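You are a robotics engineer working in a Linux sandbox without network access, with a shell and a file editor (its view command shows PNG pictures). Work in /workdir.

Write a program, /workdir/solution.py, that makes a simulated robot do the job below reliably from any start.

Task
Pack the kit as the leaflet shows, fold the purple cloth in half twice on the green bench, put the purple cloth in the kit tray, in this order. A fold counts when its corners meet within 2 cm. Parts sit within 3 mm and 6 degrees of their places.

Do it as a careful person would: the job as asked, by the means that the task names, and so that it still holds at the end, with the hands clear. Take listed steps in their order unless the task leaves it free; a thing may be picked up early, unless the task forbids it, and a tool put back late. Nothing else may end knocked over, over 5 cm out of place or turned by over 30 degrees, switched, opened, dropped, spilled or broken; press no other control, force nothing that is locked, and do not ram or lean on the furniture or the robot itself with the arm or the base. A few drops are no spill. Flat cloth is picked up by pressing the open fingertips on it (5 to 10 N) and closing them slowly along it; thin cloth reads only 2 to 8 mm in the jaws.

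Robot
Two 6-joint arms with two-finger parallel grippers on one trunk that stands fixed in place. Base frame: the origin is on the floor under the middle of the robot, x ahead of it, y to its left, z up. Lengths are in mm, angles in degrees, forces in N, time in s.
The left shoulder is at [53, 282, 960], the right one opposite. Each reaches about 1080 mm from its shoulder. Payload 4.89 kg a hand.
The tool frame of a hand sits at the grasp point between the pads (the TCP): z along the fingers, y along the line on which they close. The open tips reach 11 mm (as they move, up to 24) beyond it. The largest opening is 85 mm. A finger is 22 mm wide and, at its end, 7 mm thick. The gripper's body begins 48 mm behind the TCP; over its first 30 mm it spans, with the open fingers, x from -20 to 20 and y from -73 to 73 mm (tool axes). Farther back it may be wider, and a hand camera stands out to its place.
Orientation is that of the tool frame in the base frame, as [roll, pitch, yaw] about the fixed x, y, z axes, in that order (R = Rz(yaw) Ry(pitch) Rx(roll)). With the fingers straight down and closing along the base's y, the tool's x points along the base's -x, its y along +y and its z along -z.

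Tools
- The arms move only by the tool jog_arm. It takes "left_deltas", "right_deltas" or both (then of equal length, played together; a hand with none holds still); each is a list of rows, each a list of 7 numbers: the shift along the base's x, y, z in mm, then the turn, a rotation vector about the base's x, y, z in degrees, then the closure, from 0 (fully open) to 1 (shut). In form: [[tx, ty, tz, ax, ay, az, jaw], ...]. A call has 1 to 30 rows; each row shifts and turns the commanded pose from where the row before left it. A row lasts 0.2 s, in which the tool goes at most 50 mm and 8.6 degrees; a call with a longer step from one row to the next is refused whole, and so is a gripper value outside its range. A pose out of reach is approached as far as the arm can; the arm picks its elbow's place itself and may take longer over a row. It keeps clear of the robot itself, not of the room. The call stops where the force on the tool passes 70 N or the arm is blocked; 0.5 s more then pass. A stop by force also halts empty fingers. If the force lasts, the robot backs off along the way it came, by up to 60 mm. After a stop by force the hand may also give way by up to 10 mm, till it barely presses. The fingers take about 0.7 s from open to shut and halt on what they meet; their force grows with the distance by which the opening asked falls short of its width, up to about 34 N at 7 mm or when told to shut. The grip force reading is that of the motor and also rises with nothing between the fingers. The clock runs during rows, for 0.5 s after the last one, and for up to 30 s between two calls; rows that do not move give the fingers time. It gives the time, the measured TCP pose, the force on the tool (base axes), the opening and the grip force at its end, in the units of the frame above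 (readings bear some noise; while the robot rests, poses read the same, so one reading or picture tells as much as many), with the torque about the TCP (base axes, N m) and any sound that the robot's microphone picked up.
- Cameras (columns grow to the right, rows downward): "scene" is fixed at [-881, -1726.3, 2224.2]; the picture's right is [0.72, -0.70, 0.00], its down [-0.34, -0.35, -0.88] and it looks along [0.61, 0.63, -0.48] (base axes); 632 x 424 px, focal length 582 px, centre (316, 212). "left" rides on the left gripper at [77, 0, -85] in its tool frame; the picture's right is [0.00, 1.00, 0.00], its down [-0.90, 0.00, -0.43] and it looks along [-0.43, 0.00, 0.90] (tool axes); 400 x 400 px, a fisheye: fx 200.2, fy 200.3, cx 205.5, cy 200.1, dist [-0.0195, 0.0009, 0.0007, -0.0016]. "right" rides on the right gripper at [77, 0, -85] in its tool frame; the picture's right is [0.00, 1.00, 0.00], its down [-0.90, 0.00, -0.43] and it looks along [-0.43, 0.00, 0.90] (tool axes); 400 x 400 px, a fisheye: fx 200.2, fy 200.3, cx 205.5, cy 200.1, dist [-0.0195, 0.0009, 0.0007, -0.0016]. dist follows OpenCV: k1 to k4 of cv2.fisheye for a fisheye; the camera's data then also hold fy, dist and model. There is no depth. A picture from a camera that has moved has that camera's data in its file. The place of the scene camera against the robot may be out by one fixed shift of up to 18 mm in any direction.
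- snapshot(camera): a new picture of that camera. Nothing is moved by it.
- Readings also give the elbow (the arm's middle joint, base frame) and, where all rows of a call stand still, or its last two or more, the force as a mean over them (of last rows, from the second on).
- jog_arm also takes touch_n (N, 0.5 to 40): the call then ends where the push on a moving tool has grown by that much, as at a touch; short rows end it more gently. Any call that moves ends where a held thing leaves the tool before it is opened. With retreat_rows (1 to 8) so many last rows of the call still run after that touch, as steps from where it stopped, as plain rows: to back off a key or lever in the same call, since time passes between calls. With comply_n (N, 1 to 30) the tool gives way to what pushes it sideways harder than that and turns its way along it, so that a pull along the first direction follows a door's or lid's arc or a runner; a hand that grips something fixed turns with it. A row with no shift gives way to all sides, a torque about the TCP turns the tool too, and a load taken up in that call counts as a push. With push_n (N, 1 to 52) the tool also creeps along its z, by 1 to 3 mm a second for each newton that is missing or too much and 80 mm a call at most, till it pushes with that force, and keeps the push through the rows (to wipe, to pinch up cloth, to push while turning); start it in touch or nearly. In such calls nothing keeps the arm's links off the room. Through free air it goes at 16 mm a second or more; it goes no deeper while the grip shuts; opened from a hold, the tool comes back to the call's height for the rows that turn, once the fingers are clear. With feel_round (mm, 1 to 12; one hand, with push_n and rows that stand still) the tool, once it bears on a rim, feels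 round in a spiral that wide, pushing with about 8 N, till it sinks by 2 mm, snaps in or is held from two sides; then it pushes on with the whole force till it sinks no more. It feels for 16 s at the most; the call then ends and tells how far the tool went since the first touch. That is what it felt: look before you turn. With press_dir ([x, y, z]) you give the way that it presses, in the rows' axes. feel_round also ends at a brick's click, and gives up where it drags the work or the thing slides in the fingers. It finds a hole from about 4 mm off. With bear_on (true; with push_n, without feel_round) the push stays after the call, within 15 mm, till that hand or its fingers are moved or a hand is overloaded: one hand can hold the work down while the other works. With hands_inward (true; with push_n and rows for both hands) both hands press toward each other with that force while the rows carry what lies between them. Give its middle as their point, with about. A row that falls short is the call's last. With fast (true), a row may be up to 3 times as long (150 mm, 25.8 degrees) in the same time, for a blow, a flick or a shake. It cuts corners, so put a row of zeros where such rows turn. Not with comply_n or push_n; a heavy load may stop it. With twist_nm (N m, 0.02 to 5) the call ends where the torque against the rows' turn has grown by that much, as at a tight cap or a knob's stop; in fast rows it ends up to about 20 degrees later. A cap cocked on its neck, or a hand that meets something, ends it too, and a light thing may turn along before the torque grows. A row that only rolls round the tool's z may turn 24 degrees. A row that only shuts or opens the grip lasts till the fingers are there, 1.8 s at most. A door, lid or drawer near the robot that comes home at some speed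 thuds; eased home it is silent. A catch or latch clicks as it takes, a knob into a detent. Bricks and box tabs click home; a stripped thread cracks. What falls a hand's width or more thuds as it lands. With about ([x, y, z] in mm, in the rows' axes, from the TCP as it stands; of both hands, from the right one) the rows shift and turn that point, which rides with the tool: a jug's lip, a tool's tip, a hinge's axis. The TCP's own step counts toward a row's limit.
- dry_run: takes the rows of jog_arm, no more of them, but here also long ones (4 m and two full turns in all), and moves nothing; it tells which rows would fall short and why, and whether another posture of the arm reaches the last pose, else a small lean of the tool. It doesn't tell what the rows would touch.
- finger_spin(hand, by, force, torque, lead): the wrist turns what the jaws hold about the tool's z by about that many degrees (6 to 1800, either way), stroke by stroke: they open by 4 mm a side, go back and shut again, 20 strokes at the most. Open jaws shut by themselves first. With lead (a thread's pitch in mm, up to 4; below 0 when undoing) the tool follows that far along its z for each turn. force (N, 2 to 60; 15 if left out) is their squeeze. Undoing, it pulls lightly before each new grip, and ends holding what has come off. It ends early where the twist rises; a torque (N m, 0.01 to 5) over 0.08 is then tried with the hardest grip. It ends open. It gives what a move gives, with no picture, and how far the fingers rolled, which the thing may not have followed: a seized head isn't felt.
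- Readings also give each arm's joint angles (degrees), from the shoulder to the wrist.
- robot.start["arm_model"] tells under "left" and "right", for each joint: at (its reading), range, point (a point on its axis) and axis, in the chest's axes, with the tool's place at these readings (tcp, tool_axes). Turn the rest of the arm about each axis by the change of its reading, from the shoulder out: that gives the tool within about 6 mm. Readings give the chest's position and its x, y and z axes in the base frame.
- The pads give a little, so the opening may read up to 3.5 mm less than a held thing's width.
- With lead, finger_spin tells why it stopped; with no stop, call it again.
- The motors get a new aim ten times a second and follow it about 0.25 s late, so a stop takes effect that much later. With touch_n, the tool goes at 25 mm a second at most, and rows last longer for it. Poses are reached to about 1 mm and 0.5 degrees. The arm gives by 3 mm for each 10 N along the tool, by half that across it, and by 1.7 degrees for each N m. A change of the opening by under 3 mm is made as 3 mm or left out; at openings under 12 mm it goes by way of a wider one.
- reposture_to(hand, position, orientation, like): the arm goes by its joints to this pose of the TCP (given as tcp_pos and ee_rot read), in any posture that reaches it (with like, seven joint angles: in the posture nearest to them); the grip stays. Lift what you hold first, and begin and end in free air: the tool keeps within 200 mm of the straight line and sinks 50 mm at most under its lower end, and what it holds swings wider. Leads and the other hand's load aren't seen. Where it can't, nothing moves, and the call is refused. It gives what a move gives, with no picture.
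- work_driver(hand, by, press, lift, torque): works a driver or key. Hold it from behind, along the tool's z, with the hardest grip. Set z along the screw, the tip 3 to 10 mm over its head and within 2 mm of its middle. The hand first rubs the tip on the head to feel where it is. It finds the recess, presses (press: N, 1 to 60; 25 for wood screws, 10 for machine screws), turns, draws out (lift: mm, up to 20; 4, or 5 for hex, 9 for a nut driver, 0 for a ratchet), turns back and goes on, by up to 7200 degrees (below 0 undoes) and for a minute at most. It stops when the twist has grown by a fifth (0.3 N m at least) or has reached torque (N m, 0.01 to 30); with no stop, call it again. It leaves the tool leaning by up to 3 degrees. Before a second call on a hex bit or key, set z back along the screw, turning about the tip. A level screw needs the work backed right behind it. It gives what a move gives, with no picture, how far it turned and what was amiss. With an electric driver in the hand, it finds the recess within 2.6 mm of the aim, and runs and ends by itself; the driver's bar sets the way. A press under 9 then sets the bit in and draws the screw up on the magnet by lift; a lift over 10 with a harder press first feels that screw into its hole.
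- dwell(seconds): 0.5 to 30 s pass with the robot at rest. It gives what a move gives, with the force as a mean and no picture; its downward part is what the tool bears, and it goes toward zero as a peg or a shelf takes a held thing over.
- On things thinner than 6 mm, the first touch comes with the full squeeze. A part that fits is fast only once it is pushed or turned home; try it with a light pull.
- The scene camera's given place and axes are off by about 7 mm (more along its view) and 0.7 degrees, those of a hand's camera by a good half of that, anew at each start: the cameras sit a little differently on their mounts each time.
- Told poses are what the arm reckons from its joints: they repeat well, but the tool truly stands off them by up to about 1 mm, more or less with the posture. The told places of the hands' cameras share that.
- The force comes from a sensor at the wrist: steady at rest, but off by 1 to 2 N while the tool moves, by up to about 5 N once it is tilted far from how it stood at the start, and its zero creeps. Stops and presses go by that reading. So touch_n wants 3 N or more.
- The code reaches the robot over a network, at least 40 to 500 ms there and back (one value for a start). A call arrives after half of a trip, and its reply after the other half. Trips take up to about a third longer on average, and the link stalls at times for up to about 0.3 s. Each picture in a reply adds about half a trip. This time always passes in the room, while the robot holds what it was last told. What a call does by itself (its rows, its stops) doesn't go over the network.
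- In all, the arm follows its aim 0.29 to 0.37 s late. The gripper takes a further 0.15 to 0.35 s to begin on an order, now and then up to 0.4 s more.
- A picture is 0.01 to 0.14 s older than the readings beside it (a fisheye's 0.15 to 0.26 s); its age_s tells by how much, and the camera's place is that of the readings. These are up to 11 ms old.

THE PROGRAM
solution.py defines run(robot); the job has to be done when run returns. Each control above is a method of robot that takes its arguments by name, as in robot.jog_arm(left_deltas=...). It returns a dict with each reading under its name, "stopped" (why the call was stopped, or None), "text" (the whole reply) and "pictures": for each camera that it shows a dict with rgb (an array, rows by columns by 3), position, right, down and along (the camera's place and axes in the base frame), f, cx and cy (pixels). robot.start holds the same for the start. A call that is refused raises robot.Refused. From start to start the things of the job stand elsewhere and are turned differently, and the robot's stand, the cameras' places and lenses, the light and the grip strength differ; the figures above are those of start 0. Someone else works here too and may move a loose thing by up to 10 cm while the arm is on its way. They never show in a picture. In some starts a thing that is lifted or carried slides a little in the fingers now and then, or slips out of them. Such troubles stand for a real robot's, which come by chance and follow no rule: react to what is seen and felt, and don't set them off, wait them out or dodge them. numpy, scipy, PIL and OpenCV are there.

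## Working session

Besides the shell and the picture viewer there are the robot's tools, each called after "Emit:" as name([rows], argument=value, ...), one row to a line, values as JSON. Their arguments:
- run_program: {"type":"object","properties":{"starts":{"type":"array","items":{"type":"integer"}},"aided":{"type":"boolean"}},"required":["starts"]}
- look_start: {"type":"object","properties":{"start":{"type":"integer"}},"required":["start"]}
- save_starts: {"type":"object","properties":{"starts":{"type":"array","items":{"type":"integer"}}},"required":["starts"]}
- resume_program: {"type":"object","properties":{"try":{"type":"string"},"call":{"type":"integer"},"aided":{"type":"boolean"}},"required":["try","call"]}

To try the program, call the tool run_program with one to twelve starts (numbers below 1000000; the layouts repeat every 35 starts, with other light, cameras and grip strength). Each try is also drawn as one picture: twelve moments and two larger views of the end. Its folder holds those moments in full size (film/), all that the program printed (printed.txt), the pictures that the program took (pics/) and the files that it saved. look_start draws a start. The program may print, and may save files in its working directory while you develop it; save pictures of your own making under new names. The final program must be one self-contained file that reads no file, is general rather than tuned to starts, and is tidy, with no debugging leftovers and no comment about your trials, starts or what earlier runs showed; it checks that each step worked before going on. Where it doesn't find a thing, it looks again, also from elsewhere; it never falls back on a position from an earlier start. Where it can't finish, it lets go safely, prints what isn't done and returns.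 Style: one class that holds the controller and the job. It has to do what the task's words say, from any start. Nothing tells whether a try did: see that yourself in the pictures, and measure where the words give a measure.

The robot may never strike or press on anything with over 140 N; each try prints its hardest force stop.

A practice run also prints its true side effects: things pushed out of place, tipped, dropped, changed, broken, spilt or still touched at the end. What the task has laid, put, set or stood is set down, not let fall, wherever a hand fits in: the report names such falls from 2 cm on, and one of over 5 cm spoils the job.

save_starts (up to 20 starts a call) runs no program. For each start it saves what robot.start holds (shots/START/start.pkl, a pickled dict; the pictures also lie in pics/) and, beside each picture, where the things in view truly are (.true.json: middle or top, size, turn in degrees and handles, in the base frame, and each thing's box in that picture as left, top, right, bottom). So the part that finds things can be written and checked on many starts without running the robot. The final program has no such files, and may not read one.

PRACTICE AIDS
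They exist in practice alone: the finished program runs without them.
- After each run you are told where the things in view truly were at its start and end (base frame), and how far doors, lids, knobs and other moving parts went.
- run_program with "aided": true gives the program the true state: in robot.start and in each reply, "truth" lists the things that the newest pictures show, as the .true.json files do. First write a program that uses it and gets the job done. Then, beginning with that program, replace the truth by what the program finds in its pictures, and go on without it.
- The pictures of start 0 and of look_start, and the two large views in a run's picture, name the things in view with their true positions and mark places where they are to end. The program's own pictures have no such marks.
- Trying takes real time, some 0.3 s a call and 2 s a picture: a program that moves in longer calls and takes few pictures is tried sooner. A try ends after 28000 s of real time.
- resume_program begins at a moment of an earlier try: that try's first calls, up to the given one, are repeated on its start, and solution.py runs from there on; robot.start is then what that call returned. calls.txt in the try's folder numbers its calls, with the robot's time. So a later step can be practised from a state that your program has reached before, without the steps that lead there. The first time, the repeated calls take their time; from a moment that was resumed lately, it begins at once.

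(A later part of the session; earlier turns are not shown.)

Emit:
run_program(starts=[21,22,10,14,6,25], aided=true)

```text
start 21: the program ran to its end; ended at 154 s after 67 calls; force stops 0; side effects: work cloth on the floor; picture: runs/037_start21/film.png
truly, at the start (base frame, mm): kit tray middle [772.0, 56.0, 769.0], turned -94.0 degrees; short black spool middle [687.0, -272.0, 766.0], turned 71.0 degrees; short red spool middle [807.0, -346.0, 766.0], turned 11.0 degrees; short teal spool middle [834.0, -208.0, 766.0], turned 9.0 degrees; short purple spool middle [638.0, -180.0, 766.0], turned 80.0 degrees; short white spool middle [645.0, -344.0, 766.0], turned -116.0 degrees; yellow bead tube middle [753.0, -266.0, 768.0], turned -42.0 degrees; pink bead tube middle [795.0, -103.0, 768.0], turned -164.0 degrees; blue bead tube middle [888.0, -270.0, 768.0], turned 97.0 degrees; orange bead tube middle [848.0, -114.0, 768.0], turned 116.0 degrees; green bead tube middle [749.0, -113.0, 768.0], turned 20.0 degrees; purple cloth middle [789.0, 372.0, 741.0], its own corners [[635.0, 491.0, 741.0], [666.0, 233.0, 741.0], [929.0, 259.0, 741.0], [898.0, 516.0, 741.0]], 100% lying open; green bench top [875.0, 260.0, 740.0], turned -90.0 degrees; kit tray top [713.0, 61.0, 745.0], turned -94.0 degrees
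truly, at the end (base frame, mm): kit tray middle [772.0, 56.0, 769.0], turned -94.0 degrees; short black spool middle [687.0, -272.0, 766.0], turned 71.0 degrees; short purple spool middle [638.0, -180.0, 766.0], turned 80.0 degrees; short white spool middle [645.0, -344.0, 766.0], turned -116.0 degrees; pink bead tube middle [795.0, -103.0, 768.0], turned -164.0 degrees; orange bead tube middle [848.0, -114.0, 768.0], turned 116.0 degrees; purple cloth middle [559.0, 337.0, 10.0], its own corners [[608.0, 458.0, 1.0], [625.0, 246.0, 1.0], [603.0, 278.0, 20.0], [521.0, 451.0, 1.0]], 44% lying open; green bench top [875.0, 260.0, 740.0], turned -90.0 degrees; kit tray top [713.0, 61.0, 745.0], turned -94.0 degrees
lean 20 bite [5, 7] [-113, -113, 106, 108] [2.0, 1.6]
   f1 [3, 8, -1] [6, 6, 1]
  spun [-8, 2] [-6, 6]  over [10, 3, -12] [-7, 5, 0] at [4, 65, -67] [-6, 62, -55]
REACH ['right hand out of reach, approached as far as the arm can']
  took [2.0, 2.0] [[-1, 1, -2], [0, -2, 0]]  took [-3, 2, -9] [-7, 5, 0] in tool [17, 1, 0] [7, 0, 1]
  arc [3, -3, 13] [-4, 2, 0] Fy [0, 0, 1] far moved [-4, 8, 0]
   laid 36 a [1, 5, 8, -13] l [-1, 3, 1, -4] z [34, 0, 0, 29] 0.26
   F [[0, -1, 1], [-1, 0, -1]] far moved [8, -1, 0] j6 148.3
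   f2 17 a [2, 3, 6, -10] l [3, -1, -3, 2] 0.27
   oh55 227 a [20, 36, 14, -70] l [101, -111, -79, 89] z [-740, -740, -721, -740] 0.44
    corner x -4 want 75
   oh65 230 a [19, 36, 14, -68] l [100, -112, -80, 93] z [-740, -740, -721, -740] 0.44
    corner x -3 want 65
STOP stopped in row 1 (left hand): the held thing left the tool; the commanded pose is now the 
STOP stopped in row 1 (left hand): the held thing left the tool; the commanded pose is now the 
   oh72 230 a [19, 36, 14, -68] l [100, -112, -80, 93] z [-740, -740, -721, -740] 0.44
    corner x -3 want 58

start 22: the program ran to its end; ended at 117 s after 49 calls; force stops 0; side effects: none; picture: runs/037_start22/film.png
truly, at the start (base frame, mm): kit tray middle [789.0, 42.0, 769.0], turned -92.0 degrees; short black spool middle [701.0, -171.0, 766.0], turned -118.0 degrees; short red spool middle [790.0, -185.0, 766.0], turned -44.0 degrees; short teal spool middle [885.0, -313.0, 766.0], turned 133.0 degrees; short purple spool middle [740.0, -249.0, 766.0], turned 4.0 degrees; short white spool middle [827.0, -249.0, 766.0], turned 83.0 degrees; yellow bead tube middle [772.0, -314.0, 768.0], turned -156.0 degrees; pink bead tube middle [708.0, -324.0, 768.0], turned -134.0 degrees; blue bead tube middle [913.0, -121.0, 768.0], turned 41.0 degrees; orange bead tube middle [800.0, -116.0, 768.0], turned -177.0 degrees; green bead tube middle [888.0, -185.0, 768.0], turned -43.0 degrees; purple cloth middle [814.0, 339.0, 741.0], its own corners [[677.0, 478.0, 741.0], [675.0, 218.0, 741.0], [938.0, 209.0, 741.0], [942.0, 468.0, 741.0]], 100% lying open; green bench top [875.0, 260.0, 740.0], turned -90.0 degrees; kit tray top [730.0, 44.0, 745.0], turned -92.0 degrees
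truly, at the end (base frame, mm): kit tray middle [789.0, 42.0, 769.0], turned -92.0 degrees; short black spool middle [701.0, -171.0, 766.0], turned -118.0 degrees; short red spool middle [790.0, -185.0, 766.0], turned -44.0 degrees; short teal spool middle [885.0, -313.0, 766.0], turned 133.0 degrees; short purple spool middle [740.0, -249.0, 766.0], turned 4.0 degrees; short white spool middle [827.0, -249.0, 766.0], turned 83.0 degrees; yellow bead tube middle [772.0, -314.0, 768.0], turned -156.0 degrees; pink bead tube middle [708.0, -324.0, 768.0], turned -134.0 degrees; blue bead tube middle [913.0, -121.0, 768.0], turned 41.0 degrees; orange bead tube middle [800.0, -116.0, 768.0], turned -177.0 degrees; green bead tube middle [888.0, -185.0, 768.0], turned -43.0 degrees; purple cloth middle [682.0, 354.0, 744.0], its own corners [[586.0, 367.0, 659.0], [767.0, 422.0, 741.0], [780.0, 401.0, 741.0], [742.0, 362.0, 780.0]], 35% lying open; green bench top [875.0, 260.0, 740.0], turned -90.0 degrees; kit tray top [730.0, 44.0, 745.0], turned -92.0 degrees
lean 16 bite [11, 13] [-117, -116, 103, 106] [2.0, 2.0]
   f1 [5, 14, -1] [23, 13, 0]
  spun [-15, 5] [-14, 21]  over [6, 6, -16] [-14, 21, 0] at [3, 71, -71] [-3, 65, -55]
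REACH ['right hand out of reach, approached as far as the arm can']
STOP stopped in row 15 (left hand): the force on the tool changed by as much as was asked; the 
  took [1.6, 0.8] [[-6, 0, 5], [2, 4, 0]]  took [23, 8, -15] [-13, 21, 0] in tool [28, 29, 41] [21, 4, 31]
STOP stopped in row 9 (right hand): the held thing left the tool; the commanded pose is now the
  arc [-35, 55, -200] [-13, 21, 0] Fy [0, 1, 0] far moved [1, -1, 0]
   laid 214 a [-140, 44, 57, 40] l [-28, 33, 12, -17] z [-73, 0, 0, 23] 0.34
   F [[-2, 0, 3], [0, 2, 0]] far moved [6, 1, 0] j6 149.7
   f2 213 a [-133, 48, 61, 23] l [-21, 34, 13, -26] z [-82, 0, 0, 39] 0.35

start 10: the program ran to its end; ended at 110 s after 49 calls; force stops 0; side effects: none; picture: runs/037_start10/film.png
truly, at the start (base frame, mm): kit tray middle [791.0, 38.0, 769.0], turned -93.0 degrees; short black spool middle [895.0, -338.0, 766.0], turned 108.0 degrees; short red spool middle [867.0, -175.0, 766.0], turned 143.0 degrees; short teal spool middle [695.0, -344.0, 766.0], turned 77.0 degrees; short purple spool middle [648.0, -268.0, 766.0], turned 132.0 degrees; short white spool middle [841.0, -240.0, 766.0], turned 33.0 degrees; yellow bead tube middle [751.0, -342.0, 768.0], turned 59.0 degrees; pink bead tube middle [799.0, -136.0, 768.0], turned 101.0 degrees; blue bead tube middle [728.0, -138.0, 768.0], turned -158.0 degrees; orange bead tube middle [622.0, -151.0, 768.0], turned 170.0 degrees; green bead tube middle [780.0, -206.0, 768.0], turned 111.0 degrees; purple cloth middle [824.0, 363.0, 741.0], its own corners [[697.0, 511.0, 741.0], [677.0, 252.0, 741.0], [939.0, 225.0, 741.0], [960.0, 484.0, 741.0]], 100% lying open; green bench top [875.0, 260.0, 740.0], turned -90.0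 degrees; kit tray top [732.0, 41.0, 745.0], turned -93.0 degrees
truly, at the end (base frame, mm): kit tray middle [791.0, 38.0, 769.0], turned -93.0 degrees; short black spool middle [895.0, -338.0, 766.0], turned 108.0 degrees; short red spool middle [867.0, -175.0, 766.0], turned 143.0 degrees; short teal spool middle [695.0, -344.0, 766.0], turned 77.0 degrees; short purple spool middle [648.0, -268.0, 766.0], turned 132.0 degrees; short white spool middle [841.0, -240.0, 766.0], turned 33.0 degrees; yellow bead tube middle [751.0, -342.0, 768.0], turned 59.0 degrees; pink bead tube middle [799.0, -136.0, 768.0], turned 101.0 degrees; blue bead tube middle [728.0, -138.0, 768.0], turned -158.0 degrees; orange bead tube middle [622.0, -151.0, 768.0], turned 170.0 degrees; green bead tube middle [780.0, -206.0, 768.0], turned 111.0 degrees; purple cloth middle [708.0, 342.0, 747.0], its own corners [[664.0, 387.0, 753.0], [768.0, 401.0, 741.0], [767.0, 400.0, 742.0], [785.0, 382.0, 741.0]], 27% lying open; green bench top [875.0, 260.0, 740.0], turned -90.0 degrees; kit tray top [732.0, 41.0, 745.0], turned -93.0 degrees
lean 14 bite [9, 3] [-116, -114, 110, 108] [1.7, 1.7]
   f1 [5, 5, -1] [4, 4, 1]
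  spun [-6, 4] [-4, 4]  over [7, 9, -7] [-2, 4, 0] at [4, 70, -67] [-3, 61, -60]
REACH ['right hand out of reach, approached as far as the arm can']
STOP stopped in row 16 (left hand): the force on the tool changed by as much as was asked; the 
  took [1.7, 1.3] [[-2, -1, 2], [3, 0, 0]]  took [26, 9, -4] [-1, 4, 0] in tool [25, 28, 40] [29, 3, 31]
  arc [-48, -27, -127] [1, 3, -1] Fy [0, 0, 0] far moved [0, 0, 0]
   laid 120 a [-83, 23, 22, 37] l [-18, 15, 13, -10] z [21, 0, 1, 14] 0.26
   F [[-1, 1, 1], [2, -1, 1]] far moved [1, 0, 0] j6 150.6
   f2 122 a [-82, 22, 21, 39] l [-6, 8, 8, -10] z [12, 0, 1, 0] 0.27

start 14: the program ran to its end; ended at 117 s after 49 calls; force stops 0; side effects: none; picture: runs/037_start14/film.png
truly, at the start (base frame, mm): kit tray middle [772.0, 44.0, 769.0], turned -100.0 degrees; short black spool middle [847.0, -203.0, 766.0], turned 176.0 degrees; short red spool middle [694.0, -265.0, 766.0], turned 50.0 degrees; short teal spool middle [904.0, -302.0, 766.0], turned -45.0 degrees; short purple spool middle [842.0, -143.0, 766.0], turned -133.0 degrees; short white spool middle [654.0, -327.0, 766.0], turned 8.0 degrees; yellow bead tube middle [749.0, -264.0, 768.0], turned 109.0 degrees; pink bead tube middle [798.0, -281.0, 768.0], turned -26.0 degrees; blue bead tube middle [760.0, -161.0, 768.0], turned -152.0 degrees; orange bead tube middle [675.0, -194.0, 768.0], turned 180.0 degrees; green bead tube middle [748.0, -218.0, 768.0], turned -75.0 degrees; purple cloth middle [783.0, 332.0, 741.0], its own corners [[637.0, 463.0, 741.0], [650.0, 203.0, 741.0], [914.0, 210.0, 741.0], [902.0, 470.0, 741.0]], 100% lying open; green bench top [875.0, 260.0, 740.0], turned -90.0 degrees; kit tray top [714.0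, 54.0, 745.0], turned -100.0 degrees
truly, at the end (base frame, mm): kit tray middle [772.0, 44.0, 769.0], turned -100.0 degrees; short black spool middle [847.0, -203.0, 766.0], turned 176.0 degrees; short red spool middle [694.0, -265.0, 766.0], turned 50.0 degrees; short teal spool middle [904.0, -302.0, 766.0], turned -45.0 degrees; short purple spool middle [842.0, -143.0, 766.0], turned -133.0 degrees; short white spool middle [654.0, -327.0, 766.0], turned 8.0 degrees; yellow bead tube middle [749.0, -264.0, 768.0], turned 109.0 degrees; pink bead tube middle [798.0, -281.0, 768.0], turned -26.0 degrees; blue bead tube middle [760.0, -161.0, 768.0], turned -152.0 degrees; orange bead tube middle [675.0, -194.0, 768.0], turned 180.0 degrees; green bead tube middle [748.0, -218.0, 768.0], turned -75.0 degrees; purple cloth middle [693.0, 373.0, 749.0], its own corners [[588.0, 363.0, 740.0], [775.0, 417.0, 741.0], [774.0, 440.0, 741.0], [784.0, 421.0, 747.0]], 34% lying open; green bench top [875.0, 260.0, 740.0], turned -90.0 degrees; kit tray top [714.0, 54.0, 745.0], turned -100.0 degrees
lean 18 bite [12, 1] [-113, -114, 113, 102] [1.6, 1.6]
   f1 [-14, 1, 0] [-19, -1, 0]
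  spun [-1, -15] [0, -19]  over [14, -15, -5] [0, -20, 0] at [5, 59, -66] [-9, 74, -61]
REACH ['right hand out of reach, approached as far as the arm can']
STOP stopped in row 20 (left hand): the force on the tool changed by as much as was asked; the 
  took [1.6, 0.0] [[-3, -2, -14], [-1, 1, -10]]  took [31, -13, -5] [1, -21, 0] in tool [19, 16, 36] [22, 0, 6]
  arc [-70, -37, -184] [2, -22, 0] Fy [1, 1, 1] far moved [-8, 2, 0]
   laid 202 a [-142, 46, 46, 50] l [-44, 7, 29, 8] z [4, 0, 0, 27] 0.34
   F [[0, 0, -1], [0, -1, -1]] far moved [2, 0, 0] j6 148.6
   f2 205 a [-142, 45, 44, 54] l [-47, 7, 30, 11] z [-1, 0, 0, 6] 0.34

start 6: the program ran to its end; ended at 133 s after 49 calls; force stops 0; side effects: none; picture: runs/037_start6/film.png
truly, at the start (base frame, mm): kit tray middle [830.0, 59.0, 769.0], turned -89.0 degrees; short black spool middle [931.0, -146.0, 766.0], turned 156.0 degrees; short red spool middle [837.0, -202.0, 766.0], turned 90.0 degrees; short teal spool middle [833.0, -123.0, 766.0], turned -69.0 degrees; short purple spool middle [706.0, -272.0, 766.0], turned 120.0 degrees; short white spool middle [929.0, -294.0, 766.0], turned -123.0 degrees; yellow bead tube middle [694.0, -192.0, 768.0], turned 175.0 degrees; pink bead tube middle [945.0, -220.0, 768.0], turned -1.0 degrees; blue bead tube middle [753.0, -367.0, 768.0], turned 132.0 degrees; orange bead tube middle [704.0, -147.0, 768.0], turned 87.0 degrees; green bead tube middle [764.0, -269.0, 768.0], turned -136.0 degrees; purple cloth middle [851.0, 364.0, 741.0], its own corners [[701.0, 489.0, 741.0], [724.0, 231.0, 741.0], [986.0, 245.0, 741.0], [966.0, 504.0, 741.0]], 100% lying open; green bench top [925.0, 260.0, 740.0], turned -90.0 degrees; kit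 tray top [771.0, 58.0, 745.0], turned -89.0 degrees
truly, at the end (base frame, mm): kit tray middle [830.0, 59.0, 769.0], turned -89.0 degrees; short black spool middle [931.0, -146.0, 766.0], turned 156.0 degrees; short red spool middle [837.0, -202.0, 766.0], turned 90.0 degrees; short teal spool middle [833.0, -123.0, 766.0], turned -69.0 degrees; short purple spool middle [706.0, -272.0, 766.0], turned 120.0 degrees; short white spool middle [929.0, -294.0, 766.0], turned -123.0 degrees; yellow bead tube middle [694.0, -192.0, 768.0], turned 175.0 degrees; pink bead tube middle [945.0, -220.0, 768.0], turned -1.0 degrees; blue bead tube middle [753.0, -367.0, 768.0], turned 132.0 degrees; orange bead tube middle [704.0, -147.0, 768.0], turned 87.0 degrees; green bead tube middle [764.0, -269.0, 768.0], turned -136.0 degrees; purple cloth middle [778.0, 353.0, 747.0], its own corners [[849.0, 399.0, 751.0], [847.0, 399.0, 741.0], [849.0, 402.0, 742.0], [838.0, 405.0, 744.0]], 27% lying open; green bench top [925.0, 260.0, 740.0], turned -90.0 degrees; kit tray top [771.0, 58.0, 745.0], turned -89.0 degrees
lean 34 bite [9, 1] [-116, -113, 112, 107] [1.7, 1.7]
   f1 [6, 4, -1] [-4, 3, 0]
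  spun [-5, 5] [-3, -4]  over [16, 8, -8] [-3, -4, 0] at [12, 68, -67] [-4, 60, -59]
REACH ['right hand out of reach, approached as far as the arm can']
  took [1.9, 1.9] [[-1, -1, 1], [-4, -1, 3]]  took [7, -8, -4] [-2, -3, 0] in tool [13, 1, 8] [11, 0, -3]
  arc [5, -12, 0] [0, -3, -1] Fy [-4, -2, -1] far moved [4, -1, 0]
   laid 40 a [-4, 8, 10, -14] l [-6, 1, 4, 2] z [27, 0, 1, 32] 0.26
   F [[0, -5, 3], [-2, 4, -1]] far moved [15, -4, 0] j6 153.8
   f2 14 a [3, 1, 3, -8] l [-2, -2, 1, 4] z [10, 0, 1, 3] 0.27

start 25: the program ran to its end; ended at 134 s after 49 calls; force stops 0; side effects: none; picture: runs/037_start25/film.png
truly, at the start (base frame, mm): kit tray middle [821.0, 39.0, 769.0], turned -92.0 degrees; short black spool middle [845.0, -254.0, 766.0], turned 76.0 degrees; short red spool middle [821.0, -130.0, 766.0], turned 60.0 degrees; short teal spool middle [925.0, -278.0, 766.0], turned 150.0 degrees; short purple spool middle [829.0, -193.0, 766.0], turned -101.0 degrees; short white spool middle [766.0, -347.0, 766.0], turned -102.0 degrees; yellow bead tube middle [710.0, -299.0, 768.0], turned 76.0 degrees; pink bead tube middle [741.0, -187.0, 768.0], turned 136.0 degrees; blue bead tube middle [758.0, -289.0, 768.0], turned 88.0 degrees; orange bead tube middle [758.0, -125.0, 768.0], turned -109.0 degrees; green bead tube middle [838.0, -311.0, 768.0], turned 94.0 degrees; purple cloth middle [806.0, 372.0, 741.0], its own corners [[666.0, 508.0, 741.0], [669.0, 247.0, 741.0], [933.0, 244.0, 741.0], [931.0, 503.0, 741.0]], 100% lying open; green bench top [925.0, 260.0, 740.0], turned -90.0 degrees; kit tray top [762.0, 41.0, 745.0], turned -92.0 degrees
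truly, at the end (base frame, mm): kit tray middle [821.0, 39.0, 769.0], turned -92.0 degrees; short black spool middle [845.0, -254.0, 766.0], turned 76.0 degrees; short red spool middle [821.0, -130.0, 766.0], turned 60.0 degrees; short teal spool middle [925.0, -278.0, 766.0], turned 150.0 degrees; short purple spool middle [829.0, -193.0, 766.0], turned -101.0 degrees; short white spool middle [766.0, -347.0, 766.0], turned -102.0 degrees; yellow bead tube middle [710.0, -299.0, 768.0], turned 76.0 degrees; pink bead tube middle [741.0, -187.0, 768.0], turned 136.0 degrees; blue bead tube middle [758.0, -289.0, 768.0], turned 88.0 degrees; orange bead tube middle [758.0, -125.0, 768.0], turned -109.0 degrees; green bead tube middle [838.0, -311.0, 768.0], turned 94.0 degrees; purple cloth middle [762.0, 351.0, 745.0], its own corners [[804.0, 434.0, 741.0], [840.0, 404.0, 741.0], [825.0, 403.0, 742.0], [823.0, 401.0, 743.0]], 30% lying open; green bench top [925.0, 260.0, 740.0], turned -90.0 degrees; kit tray top [762.0, 41.0, 745.0], turned -92.0 degrees
lean 32 bite [34, 5] [-126, -113, 108, 92] [1.6, 1.6]
   f1 [41, -18, 0] [0, -17, -2]
  spun [16, 42] [17, 1]  over [2, 43, 10] [17, 2, -2] at [7, 80, -64] [5, 37, -74]
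REACH ['right hand out of reach, approached as far as the arm can']
  took [1.6, 0.0] [[-1, 0, 0], [1, 2, 0]]  took [-6, 8, 4] [17, 2, -2] in tool [4, -1, 14] [6, 0, 24]
  arc [-4, 8, 8] [15, 2, -2] Fy [0, 0, 0] far moved [-6, 3, 0]
   laid 32 a [-4, 12, -2, -6] l [-4, 9, 8, -13] z [22, 0, 1, 13] 0.26
   F [[-1, 0, 0], [-1, 2, 0]] far moved [2, -2, 0] j6 153.4
   f2 47 a [-19, 17, 2, 0] l [24, -6, -8, -10] 0.3
```

```bash
cd /workdir && ls && wc -l src/*.py dev/{m,w,q,r,s,u,v,c27}.py && cat dev/m.py dev/w.py dev/q.py
```

```text
__pycache__
build.sh
dev
pics
runs
shots
solution.py
src
start0
tmp
tools
   41 src/dbg.py
  114 src/p0_head.py
   82 src/p1_move.py
  136 src/p2_see.py
   66 src/p3_plan.py
  255 src/p4_survey.py
  125 src/p5_kit.py
    6 src/p9_run.py
   70 dev/m.py
   20 dev/w.py
  108 dev/q.py
   56 dev/r.py
   27 dev/s.py
   18 dev/u.py
   39 dev/v.py
    5 dev/c27.py
 1168 total
import numpy as np, pickle, time
from scipy.spatial.transform import Rotation as Rot
DOWN=np.diag([-1.,1.,-1.]); CAM=np.array([77.,0,-85.]); H=('left','right')
def rz(a): return Rot.from_euler('z',a,degrees=True).as_matrix()
def ry(a): return Rot.from_euler('y',a,degrees=True).as_matrix()
def about(v,a): return Rot.from_rotvec(np.asarray(v,float)*a,degrees=True).as_matrix()
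def att(psi,tilt,roll): return rz(psi)@ry(-tilt)@rz(roll)@DOWN
def unit(v): return v/np.linalg.norm(v)
def P3(p,z): return np.array([p[0],p[1],z],float)
def ang(d): return np.degrees(np.arctan2(d[1],d[0]))
def ik(h,p,R):
    sg=1 if h=='left' else -1
    z=R[:,2]; W=np.array(p,float)-241.8*z-np.array([60,420*sg,960])
    az=np.arctan2(W[1],W[0])+sg*np.arcsin(133.7/np.hypot(W[0],W[1]))
    e=np.array([np.cos(az),np.sin(az),0]); n=np.array([-e[1],e[0],0])
    a=np.cross(z,n); a/=np.linalg.norm(a)
    W1=W-100*a
    return np.hypot(W1@e,W1[2]),-np.degrees(np.arctan2(R[:,1]@a,-R[:,0]@a))*sg,np.degrees(az)
def tcp(tip,R):
    low=-R[:,0]*np.clip(R[2,0]/.2,-1,1)*11
    return np.array(tip,float)-R[:,2]*24-low
class B:
    def __init__(s,robot):
        s.r=robot; s.last=robot.start; s.n=0
        s.jaw={h:(0. if robot.start[h+'_finger_gap']>80 else 1. if robot.start[h+'_grip_force']>10 else 1-robot.start[h+'_finger_gap']/85) for h in H}
    def pose(s,h):
        return np.array(s.last[h+'_tcp_pos']),Rot.from_euler('xyz',s.last[h+'_ee_rot'],degrees=True).as_matrix()
    def move(s,segs,step=40,turn=8,**kw):
        hs=[h for h in H if any(h in g for g in segs)]; st={h:[*s.pose(h),s.jaw[h]] for h in hs}; rows={h:[] for h in hs}
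        for seg in segs:
            n=seg.get('n',1); goal={}
            for h in hs:
                p0,R0,j0=st[h]; p,R,g=seg.get(h,(None,None,None))
                p=p0 if p is None else np.array(p,float); R=R0 if R is None else R; j=j0 if g is None else 1-g/85
                w=Rot.from_matrix(R@R0.T).as_rotvec(degrees=True)
                n=int(max(n,np.ceil(np.linalg.norm(p-p0)/step),np.ceil(np.linalg.norm(w)/turn))); goal[h]=(p,R,j,w)
            for h in hs:
                p0,R0,j0=st[h]; p,R,j,w=goal[h]
                rows[h]+=[[*map(float,(p-p0)/n),*map(float,w/n),float(j0+(j-j0)*(k+1)/n)] for k in range(n)]; st[h]=[p,R,j]
        for i in range(0,len(rows[hs[0]]),30):
            s.last=s.r.jog_arm(**{h+'_deltas':rows[h][i:i+30] for h in hs},**kw)
            o=[k for k in s.last if 'reach' in k]
            if o: print('REACH',o)
            if s.last['stopped']: print('STOP',s.last['stopped'][:90])
            if s.last['stopped'] or o: break
        for h in hs: s.jaw[h]=st[h][2]
    def tips(s,seq,**kw): s.move([{h:(tcp(*w[h]),w[h][1],None) for h in w} for w in seq],**kw)
    def snap(s,c,tag=''):
        r=s.r.snapshot(camera=c); s.n+=1
        d=dict(r['pictures'][c]); d['tag']=tag; d['cam']=c; d['truth']=r.get('truth')
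        d['read']={k:v for k,v in s.last.items() if k not in('pictures','truth','text','arm_model')}
        pickle.dump(d,open(f'v{s.n:03d}_{c}_{tag}.pkl','wb')); s.pic=d
        return r
    def truth(s,name,r=None,key='centre'):
        for t in (r or s.r.start)['truth']:
            if t['name']==name and key in t: return t
    def cloth(s,c,tag):
        t=s.truth('purple cloth',s.snap(c,tag))
        if t is None: print('no cloth'); return
        C=np.array(t['own_corners']); print('  ',tag,C.astype(int).tolist(),'top',t['top_z'],'open',t['lies_open']); return C
    def rd(b,hs,tag):
        if tag in ('pressed','closed','eased','lift') and (tag!='pressed' or min(b.last[h+'_contact_force'][2] for h in hs)>5): return
        print(f"   {tag} t{b.last['time']:.0f}",*[f"|z {b.last[h+'_tcp_pos'][2]:.1f} g {b.last[h+'_finger_gap']} gf {b.last[h+'_grip_force']:.0f} Fz {b.last[h+'_contact_force'][2]}" for h in hs])
    def press(b,pts,A,g,f,z=745):
        b.move([{h:(tcp(P3(pts[h],z+45),A[h]),A[h],g) for h in pts},{h:(tcp(P3(pts[h],z),A[h]),A[h],None) for h in pts}])
        b.move([{**{h:(None,None,None) for h in pts},'n':10}],push_n=f,press_dir=[0,0,-1]); b.rd(pts,'pressed')
    def pinch(b,pts,A,g,f,n=6,z=745):
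        b.press(pts,A,g,f,z)
        b.move([{**{h:(None,None,0) for h in pts},'n':n}],push_n=f,press_dir=[0,0,-1]); b.rd(pts,'closed')
        b.move([{**{h:(b.pose(h)[0]+[0,0,4],None,None) for h in pts},'n':3},{'n':2}]); b.rd(pts,'eased')
def lean(pts,psi,pitch=0):
    for t in range(10,50,2):
        R=ry(-pitch)@att(psi,t,-180)
        if all(ik('right',tcp(p,R),R)[0]<803 for p in pts): break
    return t
def world(b):
    C=np.array(b.truth('purple cloth')['own_corners'])[:,:2]; tr=b.truth('kit tray'); E=b.truth('green bench',key='top')['top'][0]-283
    K=np.array(tr['centre'][:2])+np.array([[145,112],[145,-112],[-145,112],[-145,-112]])@rz(tr['yaw'])[:2,:2].T
    return C,E,K[:,1].max()
def drag(b,oh):
    h='left'; C,E,wall=world(b)
    c=C.mean(0); yaw=ang(C[0]+C[3]-C[1]-C[2])-90; c2=np.array([E+132-oh,wall+145])
    p=c+rz(yaw)[:2,:2]@[-60,0]; q=c2+[-60,0]
    b.press({h:p},{h:att(yaw,0,0)},80,7,z=737)
    b.move([{h:(P3(q,b.pose(h)[0][2]),att(0,0,0),None)}],step=12,turn=3,push_n=7,press_dir=[0,0,-1])
    b.move([{h:(P3(q,800),None,None)},{h:(P3(c2+[20,0],900),None,85)}])
    return b.cloth(h,'drag')
def layout(b):
    k=tuple(int(v) for v in b.truth('kit tray')['centre'][:2]); return LAY[k]
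LAY={(782, 114): 0, (843, 102): 1, (779, 111): 2, (780, 107): 3, (783, 128): 4, (769, 120): 5, (830, 59): 6, (823, 48): 7, (781, 61): 8, (763, 101): 9, (791, 38): 10, (838, 61): 11, (835, 112): 12, (783, 112): 13, (772, 44): 14, (786, 93): 15, (771, 57): 16, (786, 123): 17, (831, 72): 18, (794, 153): 19, (825, 70): 20, (772, 56): 21, (789, 42): 22, (814, 53): 23, (782, 113): 24, (821, 39): 25, (792, 72): 26, (783, 138): 27, (817, 42): 28, (770, 111): 29, (789, 61): 30, (815, 64): 31, (780, 91): 32, (829, 66): 33, (780, 122): 34}
def corners(b,c,tag):
    t=b.truth('purple cloth',b.snap(c,tag)); b.t=t
    return None if t is None else np.array(t['own_corners'])
def I(v): return np.round(v).astype(int).tolist()
def drag(b,oh):
    h='left'; C,E,wall=world(b)
    c=C.mean(0); yaw=ang(C[0]+C[3]-C[1]-C[2])-90; c2=np.array([E+132-oh,wall+145])
    p=c+rz(yaw)[:2,:2]@[-60,0]; q=c2+[-60,0]
    b.press({h:p},{h:att(yaw,0,0)},80,7,z=737)
    b.move([{h:(P3(q,b.pose(h)[0][2]),att(0,0,0),None)}],step=12,turn=3,push_n=7,press_dir=[0,0,-1])
    b.move([{h:(P3(q,800),None,None)},{h:(P3(c2+[20,0],900),None,85)}])
    return corners(b,h,'drag')
def grab1(b,g=32,s=14,dx=(4,4)):
    _,E,wall=world(b); C=drag(b,-4)[:,:2]; d=unit(C[0]+C[3]-C[1]-C[2]); psi=ang(d); n=np.array([d[1],-d[0]])
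    pts={'left':(C[0]+C[3])/2-d*(s+2)+n*dx[0],'right':(C[1]+C[2])/2+d*(s-2)+n*dx[1]}
    t=lean([P3(pts['right']+n*30,740)],psi)
    A={'left':att(psi-180,8,0),'right':att(psi,t,-180)}
    b.move([{'right':([620,-150,1000],att(0,0,-60),None),'left':([700,480,920],att(-45,0,0),None)},{'right':([620,50,960],att(60,t,-160),None)},{h:(tcp(P3(pts[h],800),A[h]),A[h],None) for h in H}])
    b.pinch(pts,A,g,8,n=6 if g<50 else 12,z=745 if g<50 else 739)
    def w(x,z,l,y=0): return {h:(P3(pts[h]+n*(30+x)+d*y,z),about(P3(d,0),-l)@A[h]) for h in H}
    b.tips([w(-30,760,0)],step=15); D=corners(b,'left','bite')[:,:2]
    e=[(D[i]-pts[h])@n for i,h in enumerate(('left','right','right','left'))]
    print('lean',t,'bite',I([-e[0]-e[3],-e[1]-e[2]]),I(e),[b.last[h+'_finger_gap'] for h in H])
    return w,n,d
def pr1(b,tag):
    C=corners(b,'left',tag); print('  ',tag,I(C[0]-C[3]),I(C[1]-C[2]),*([I(C[:,2])] if 'hang' in tag else []))
    return C
def spread(C):
    D=np.linalg.norm(C[:,None]-C,axis=-1); return int(round(D.max()))
def pr2(b,tag):
    C=corners(b,'left',tag); M=C-C.mean(0); print('  ',tag,spread(C),'x',I(M[:,0]),'y',I(M[:,1]),'z',I(C[:,2]-741),b.t['lies_open'])
    return C
def fold1(b,**kw):
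    w,n,d=grab1(b,**kw); _,E,wall=world(b)
    b.tips([w(-20,800,8),w(10,885,20)],step=15)
    b.tips([w(10,858,20),w(-50,836,30),w(-115,772,45),w(-135,750,45)],step=12)
    b.move([{**{h:(None,None,16) for h in H},'n':2}])
    b.move([{h:(b.pose(h)[0]+P3(-n*25,6),None,None) for h in H},{h:(b.pose(h)[0]+P3(-n*40,60),None,None) for h in H}],step=15)
    b.move([{'left':(P3([E+110,wall+145],890),att(0,0,0),85),'right':([600,-50,950],att(60,20,-180),None)}])
    return pr1(b,'f1')
def grab2(b,C,g=44,f=9,bias=0,inn=50,rows=6):
    h='left'; C=C[:,:2]; d=unit(C[0]+C[3]-C[1]-C[2]); n=np.array([d[1],-d[0]]); A=att(ang(n),0,0)
    p=C.mean(0)-n*inn+d*bias
    b.pinch({h:p},{h:A},g,f,n=rows,z=746 if g<62 else 741); b.tips([{h:(P3(p,760),A)}],step=15); D=corners(b,h,'bite2')[:,:2]; e=(D-p)@d
    print('   g,f,bias,inn',g,f,bias,inn,'bite2 N,F',I([e[0]+e[1],e[3]+e[2]]),I(e),b.last[h+'_finger_gap'])
    def w(x,z,l): return {h:(P3(p+n*25+d*x,z),about(P3(n,0),-l)@A)}
    return w,p,n,d,A
def fold2(b,C,g=85,f=9,bias=0,inn=40):
    h='left'; w,p,n,d,A=grab2(b,C,g,f,bias,inn,rows=12)
    u=(g-44)/2
    b.tips([w(0,830,0),w(80,885-u,-10)],step=15)
    b.tips([w(80,852-u,-10),w(20,826-u,-25),w(-35+u,770,-45),w(-52+u,753,-45)],step=10)
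    b.move([{h:(None,None,20),'n':2}]); q=b.pose(h)[0]
    b.move([{h:(q+P3(-d*(25+u),8+u*.5),None,None)},{h:(q+P3(-d*(35+u),60),None,None)}],step=15)
    b.move([{h:(P3(p+n*30,880),A,85)}]); return pr2(b,'f2')
def carry(b,C,g,dy,dx,f=9):
    h='left'; K=np.array(b.t['corners'])[:,:2]; k=C[:,:2].mean(0); A=att(0,0,0)
    ys=np.sort(K[:,1]); xs=np.sort(K[:,0]); y0=ys[:2].mean(); xc=xs.mean(); p=np.array([k[0]-dx,y0+dy]); L=k[1]-p[1]
    b.pinch({h:p},{h:A},g,f,n=10,z=748); print('   carry',g,dy,dx,'size',I([xs[2:].mean()-xs[:2].mean(),k[1]-y0]),'gap',b.last[h+'_finger_gap']); pr2(b,'got')
    t=b.truth('kit tray',b.snap('scene','s'),key='top'); yaw=(t['yaw']+180)%180-90; c=np.array(t['top'][:2]); u=L-g/2
    b.tips([{h:(P3(p+[0,30],800),A)},{h:(P3(p+[0,60],800+u+15),A)}],step=12); pr2(b,'hang3')
    A=att(yaw,0,0); d=A[:2,1]; n=np.array([d[1],-d[0]]); q=c+n*(p[0]-xc)
    b.tips([{h:(P3(q+d*x,z),A)} for x,z in ((60,815+u),(70,765+u),(70,748+u),(25,728+u),(62-u,757))],step=10); pr2(b,'laid3')
    b.move([{h:(None,None,24),'n':3}]); q=b.pose(h)[0]
    b.move([{h:(q+P3(-d*18,12),None,None)},{h:(q+P3(-d*22,50),None,None)}],step=10)
    b.move([{h:(P3(c+n*30,880),None,85)}]); pr2(b,'f3'); print('   in tray',I((np.array(b.t['centre'][:2])-c)),b.t['top_z'])
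def lay2(b,w,n,hang,x0,run,rel=16):
    u=116-hang
    b.tips([w(-20,min(800,741+hang*.6),8),w(x0,741+hang+25,20)],step=15)
    x=x0-run; r=hang-28-12
    b.tips([w(x0,741+hang+10,20),w(x,741+hang-28,32),w(x-r+12,772,45),w(x-r-8,752,45)],step=10)
    b.move([{**{h:(None,None,rel) for h in H},'n':2}])
    b.move([{h:(b.pose(h)[0]+P3(-n*(25+u*.7),6+u*.5),None,None) for h in H},{h:(b.pose(h)[0]+P3(-n*(40+u*.7),60),None,None) for h in H}],step=15)
def park(b,xy):
    b.move([{'left':(P3(xy,890),att(0,0,0),85),'right':([600,-50,950],att(60,20,-180),None)}])
def spin(b,C,sg):
    h='left'; _,E,wall=world(b); C=C[:,:2]; d=unit(C[0]+C[3]-C[1]-C[2]); n=np.array([d[1],-d[0]]); p=C.mean(0)-n*58
    a0=0 if sg<0 else -90
    b.press({h:p},{h:att(a0+ang(n),0,0)},80,7,z=739); z=b.pose(h)[0][2]
    b.move([{h:([E+135,wall+160,z],att(a0+sg*24,0,0),None)},{h:([E+135,wall+140,z],att(a0+sg*70,0,0),None)},{h:([E+135,wall+82,z],att(a0+sg*90,0,0),None)}],step=12,turn=4,push_n=7,press_dir=[0,0,-1])
    b.move([{h:([E+135,wall+82,800],None,None)},{h:([E+150,wall+82,890],att(0,0,0),85)}])
    return pr1(b,'spun')
def fold2h(b,C,sg,g,bias,s=18,ll=20):
    _,E,wall=world(b); C=C[:,:2]; n=unit(C[0]+C[3]-C[1]-C[2])*-sg; d=np.array([-n[1],n[0]]); psi=ang(d); m=C.mean(0)+n*bias*-sg
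    pts={'left':m+d*98,'right':m+d*s} if sg<0 else {'left':m-d*s,'right':m-d*98}
    t=max(20,lean([P3(pts['right']+n*45,740)],psi))
    A={'left':att(psi-180,ll,0),'right':att(psi,t,-180)}
    b.move([{'left':(P3(pts['left']+d*80,900),att(-60,10,0),None)},{h:(tcp(P3(pts[h],820),A[h]),A[h],None) for h in H}])
    b.pinch(pts,A,g,9,n=12,z=741)
    def w(x,z,l,y=0): return {h:(P3(pts[h]+n*(30+x)+d*y,z),about(P3(d,0),-l)@A[h]) for h in H}
    b.tips([w(-30,760,0)],step=15); D=corners(b,'left','bite2')[:,:2]; e=(D-m)@n*-sg-bias
    print('   sg,g,bias,s,lean',sg,g,bias,s,t,'bite2',I([e[0]+e[1],e[3]+e[2]]),I(e),[b.last[h+'_finger_gap'] for h in H])
    lay2(b,w,n,133-g/2,15,85,20); park(b,[E+120,m[1]-sg*60]); return pr2(b,'f2')
def carry2(b,C,sg,g,way,a=14,s=22,f=9):
    h='left'; k=C[:,:2].mean(0); K=np.array(b.t['corners'])[:,:2]; mid=K.mean(0)
    ix,iy=np.array([-1.,0]),np.array([0,-sg*1.]); v,o=(iy,ix) if way=='y' else (ix,iy); a0=0 if way=='y' else -90
    p=k+v*(a+g/2+3)+o*s; A=att(a0,0,0)
    b.pinch({h:p},{h:A},g,f,n=12,z=745); print('   carry',g,way,a,s,'size',I(np.ptp(K,axis=0)),'gap',b.last[h+'_finger_gap']); pr2(b,'got')
    t=b.truth('kit tray',b.snap('scene','s'),key='top'); yaw=(t['yaw']+180)%180-90; c=np.array(t['top'][:2]); R=rz(yaw)[:2,:2]
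    b.tips([{h:(P3(p,800),A)},{h:(P3(p,880),A)}],step=12); pr2(b,'hang3')
    A=att(a0+yaw,0,0); q=c+R@(p-mid); v=R@v; o=R@o; z=(1 if way=='y' else .3)
    b.tips([{h:(P3(q+v*x*z+o*y,zz),A)} for x,y,zz in ((40,12,880),(40,12,820),(15,5,780),(0,0,754))],step=10); pr2(b,'laid3')
    b.move([{h:(None,None,None),'n':5}],push_n=5,press_dir=[0,0,-1])
    b.move([{h:(None,None,g),'n':14}],push_n=5,press_dir=[0,0,-1]); q=b.pose(h)[0]
    b.move([{h:(q+[0,0,40],None,None)},{h:(P3(c+[30,0],880),att(0,0,0),85)}],step=20); pr2(b,'f3'); print('   in tray',I((np.array(b.t['centre'][:2])-c)),b.t['top_z'])
def fold1b(b,g,dx):
    w,n,d=grab1(b,g=g,dx=dx); _,E,wall=world(b)
    lay2(b,w,n,132-g/2,10,65,16); park(b,[E+110,wall+145]); return pr1(b,'f1')
```

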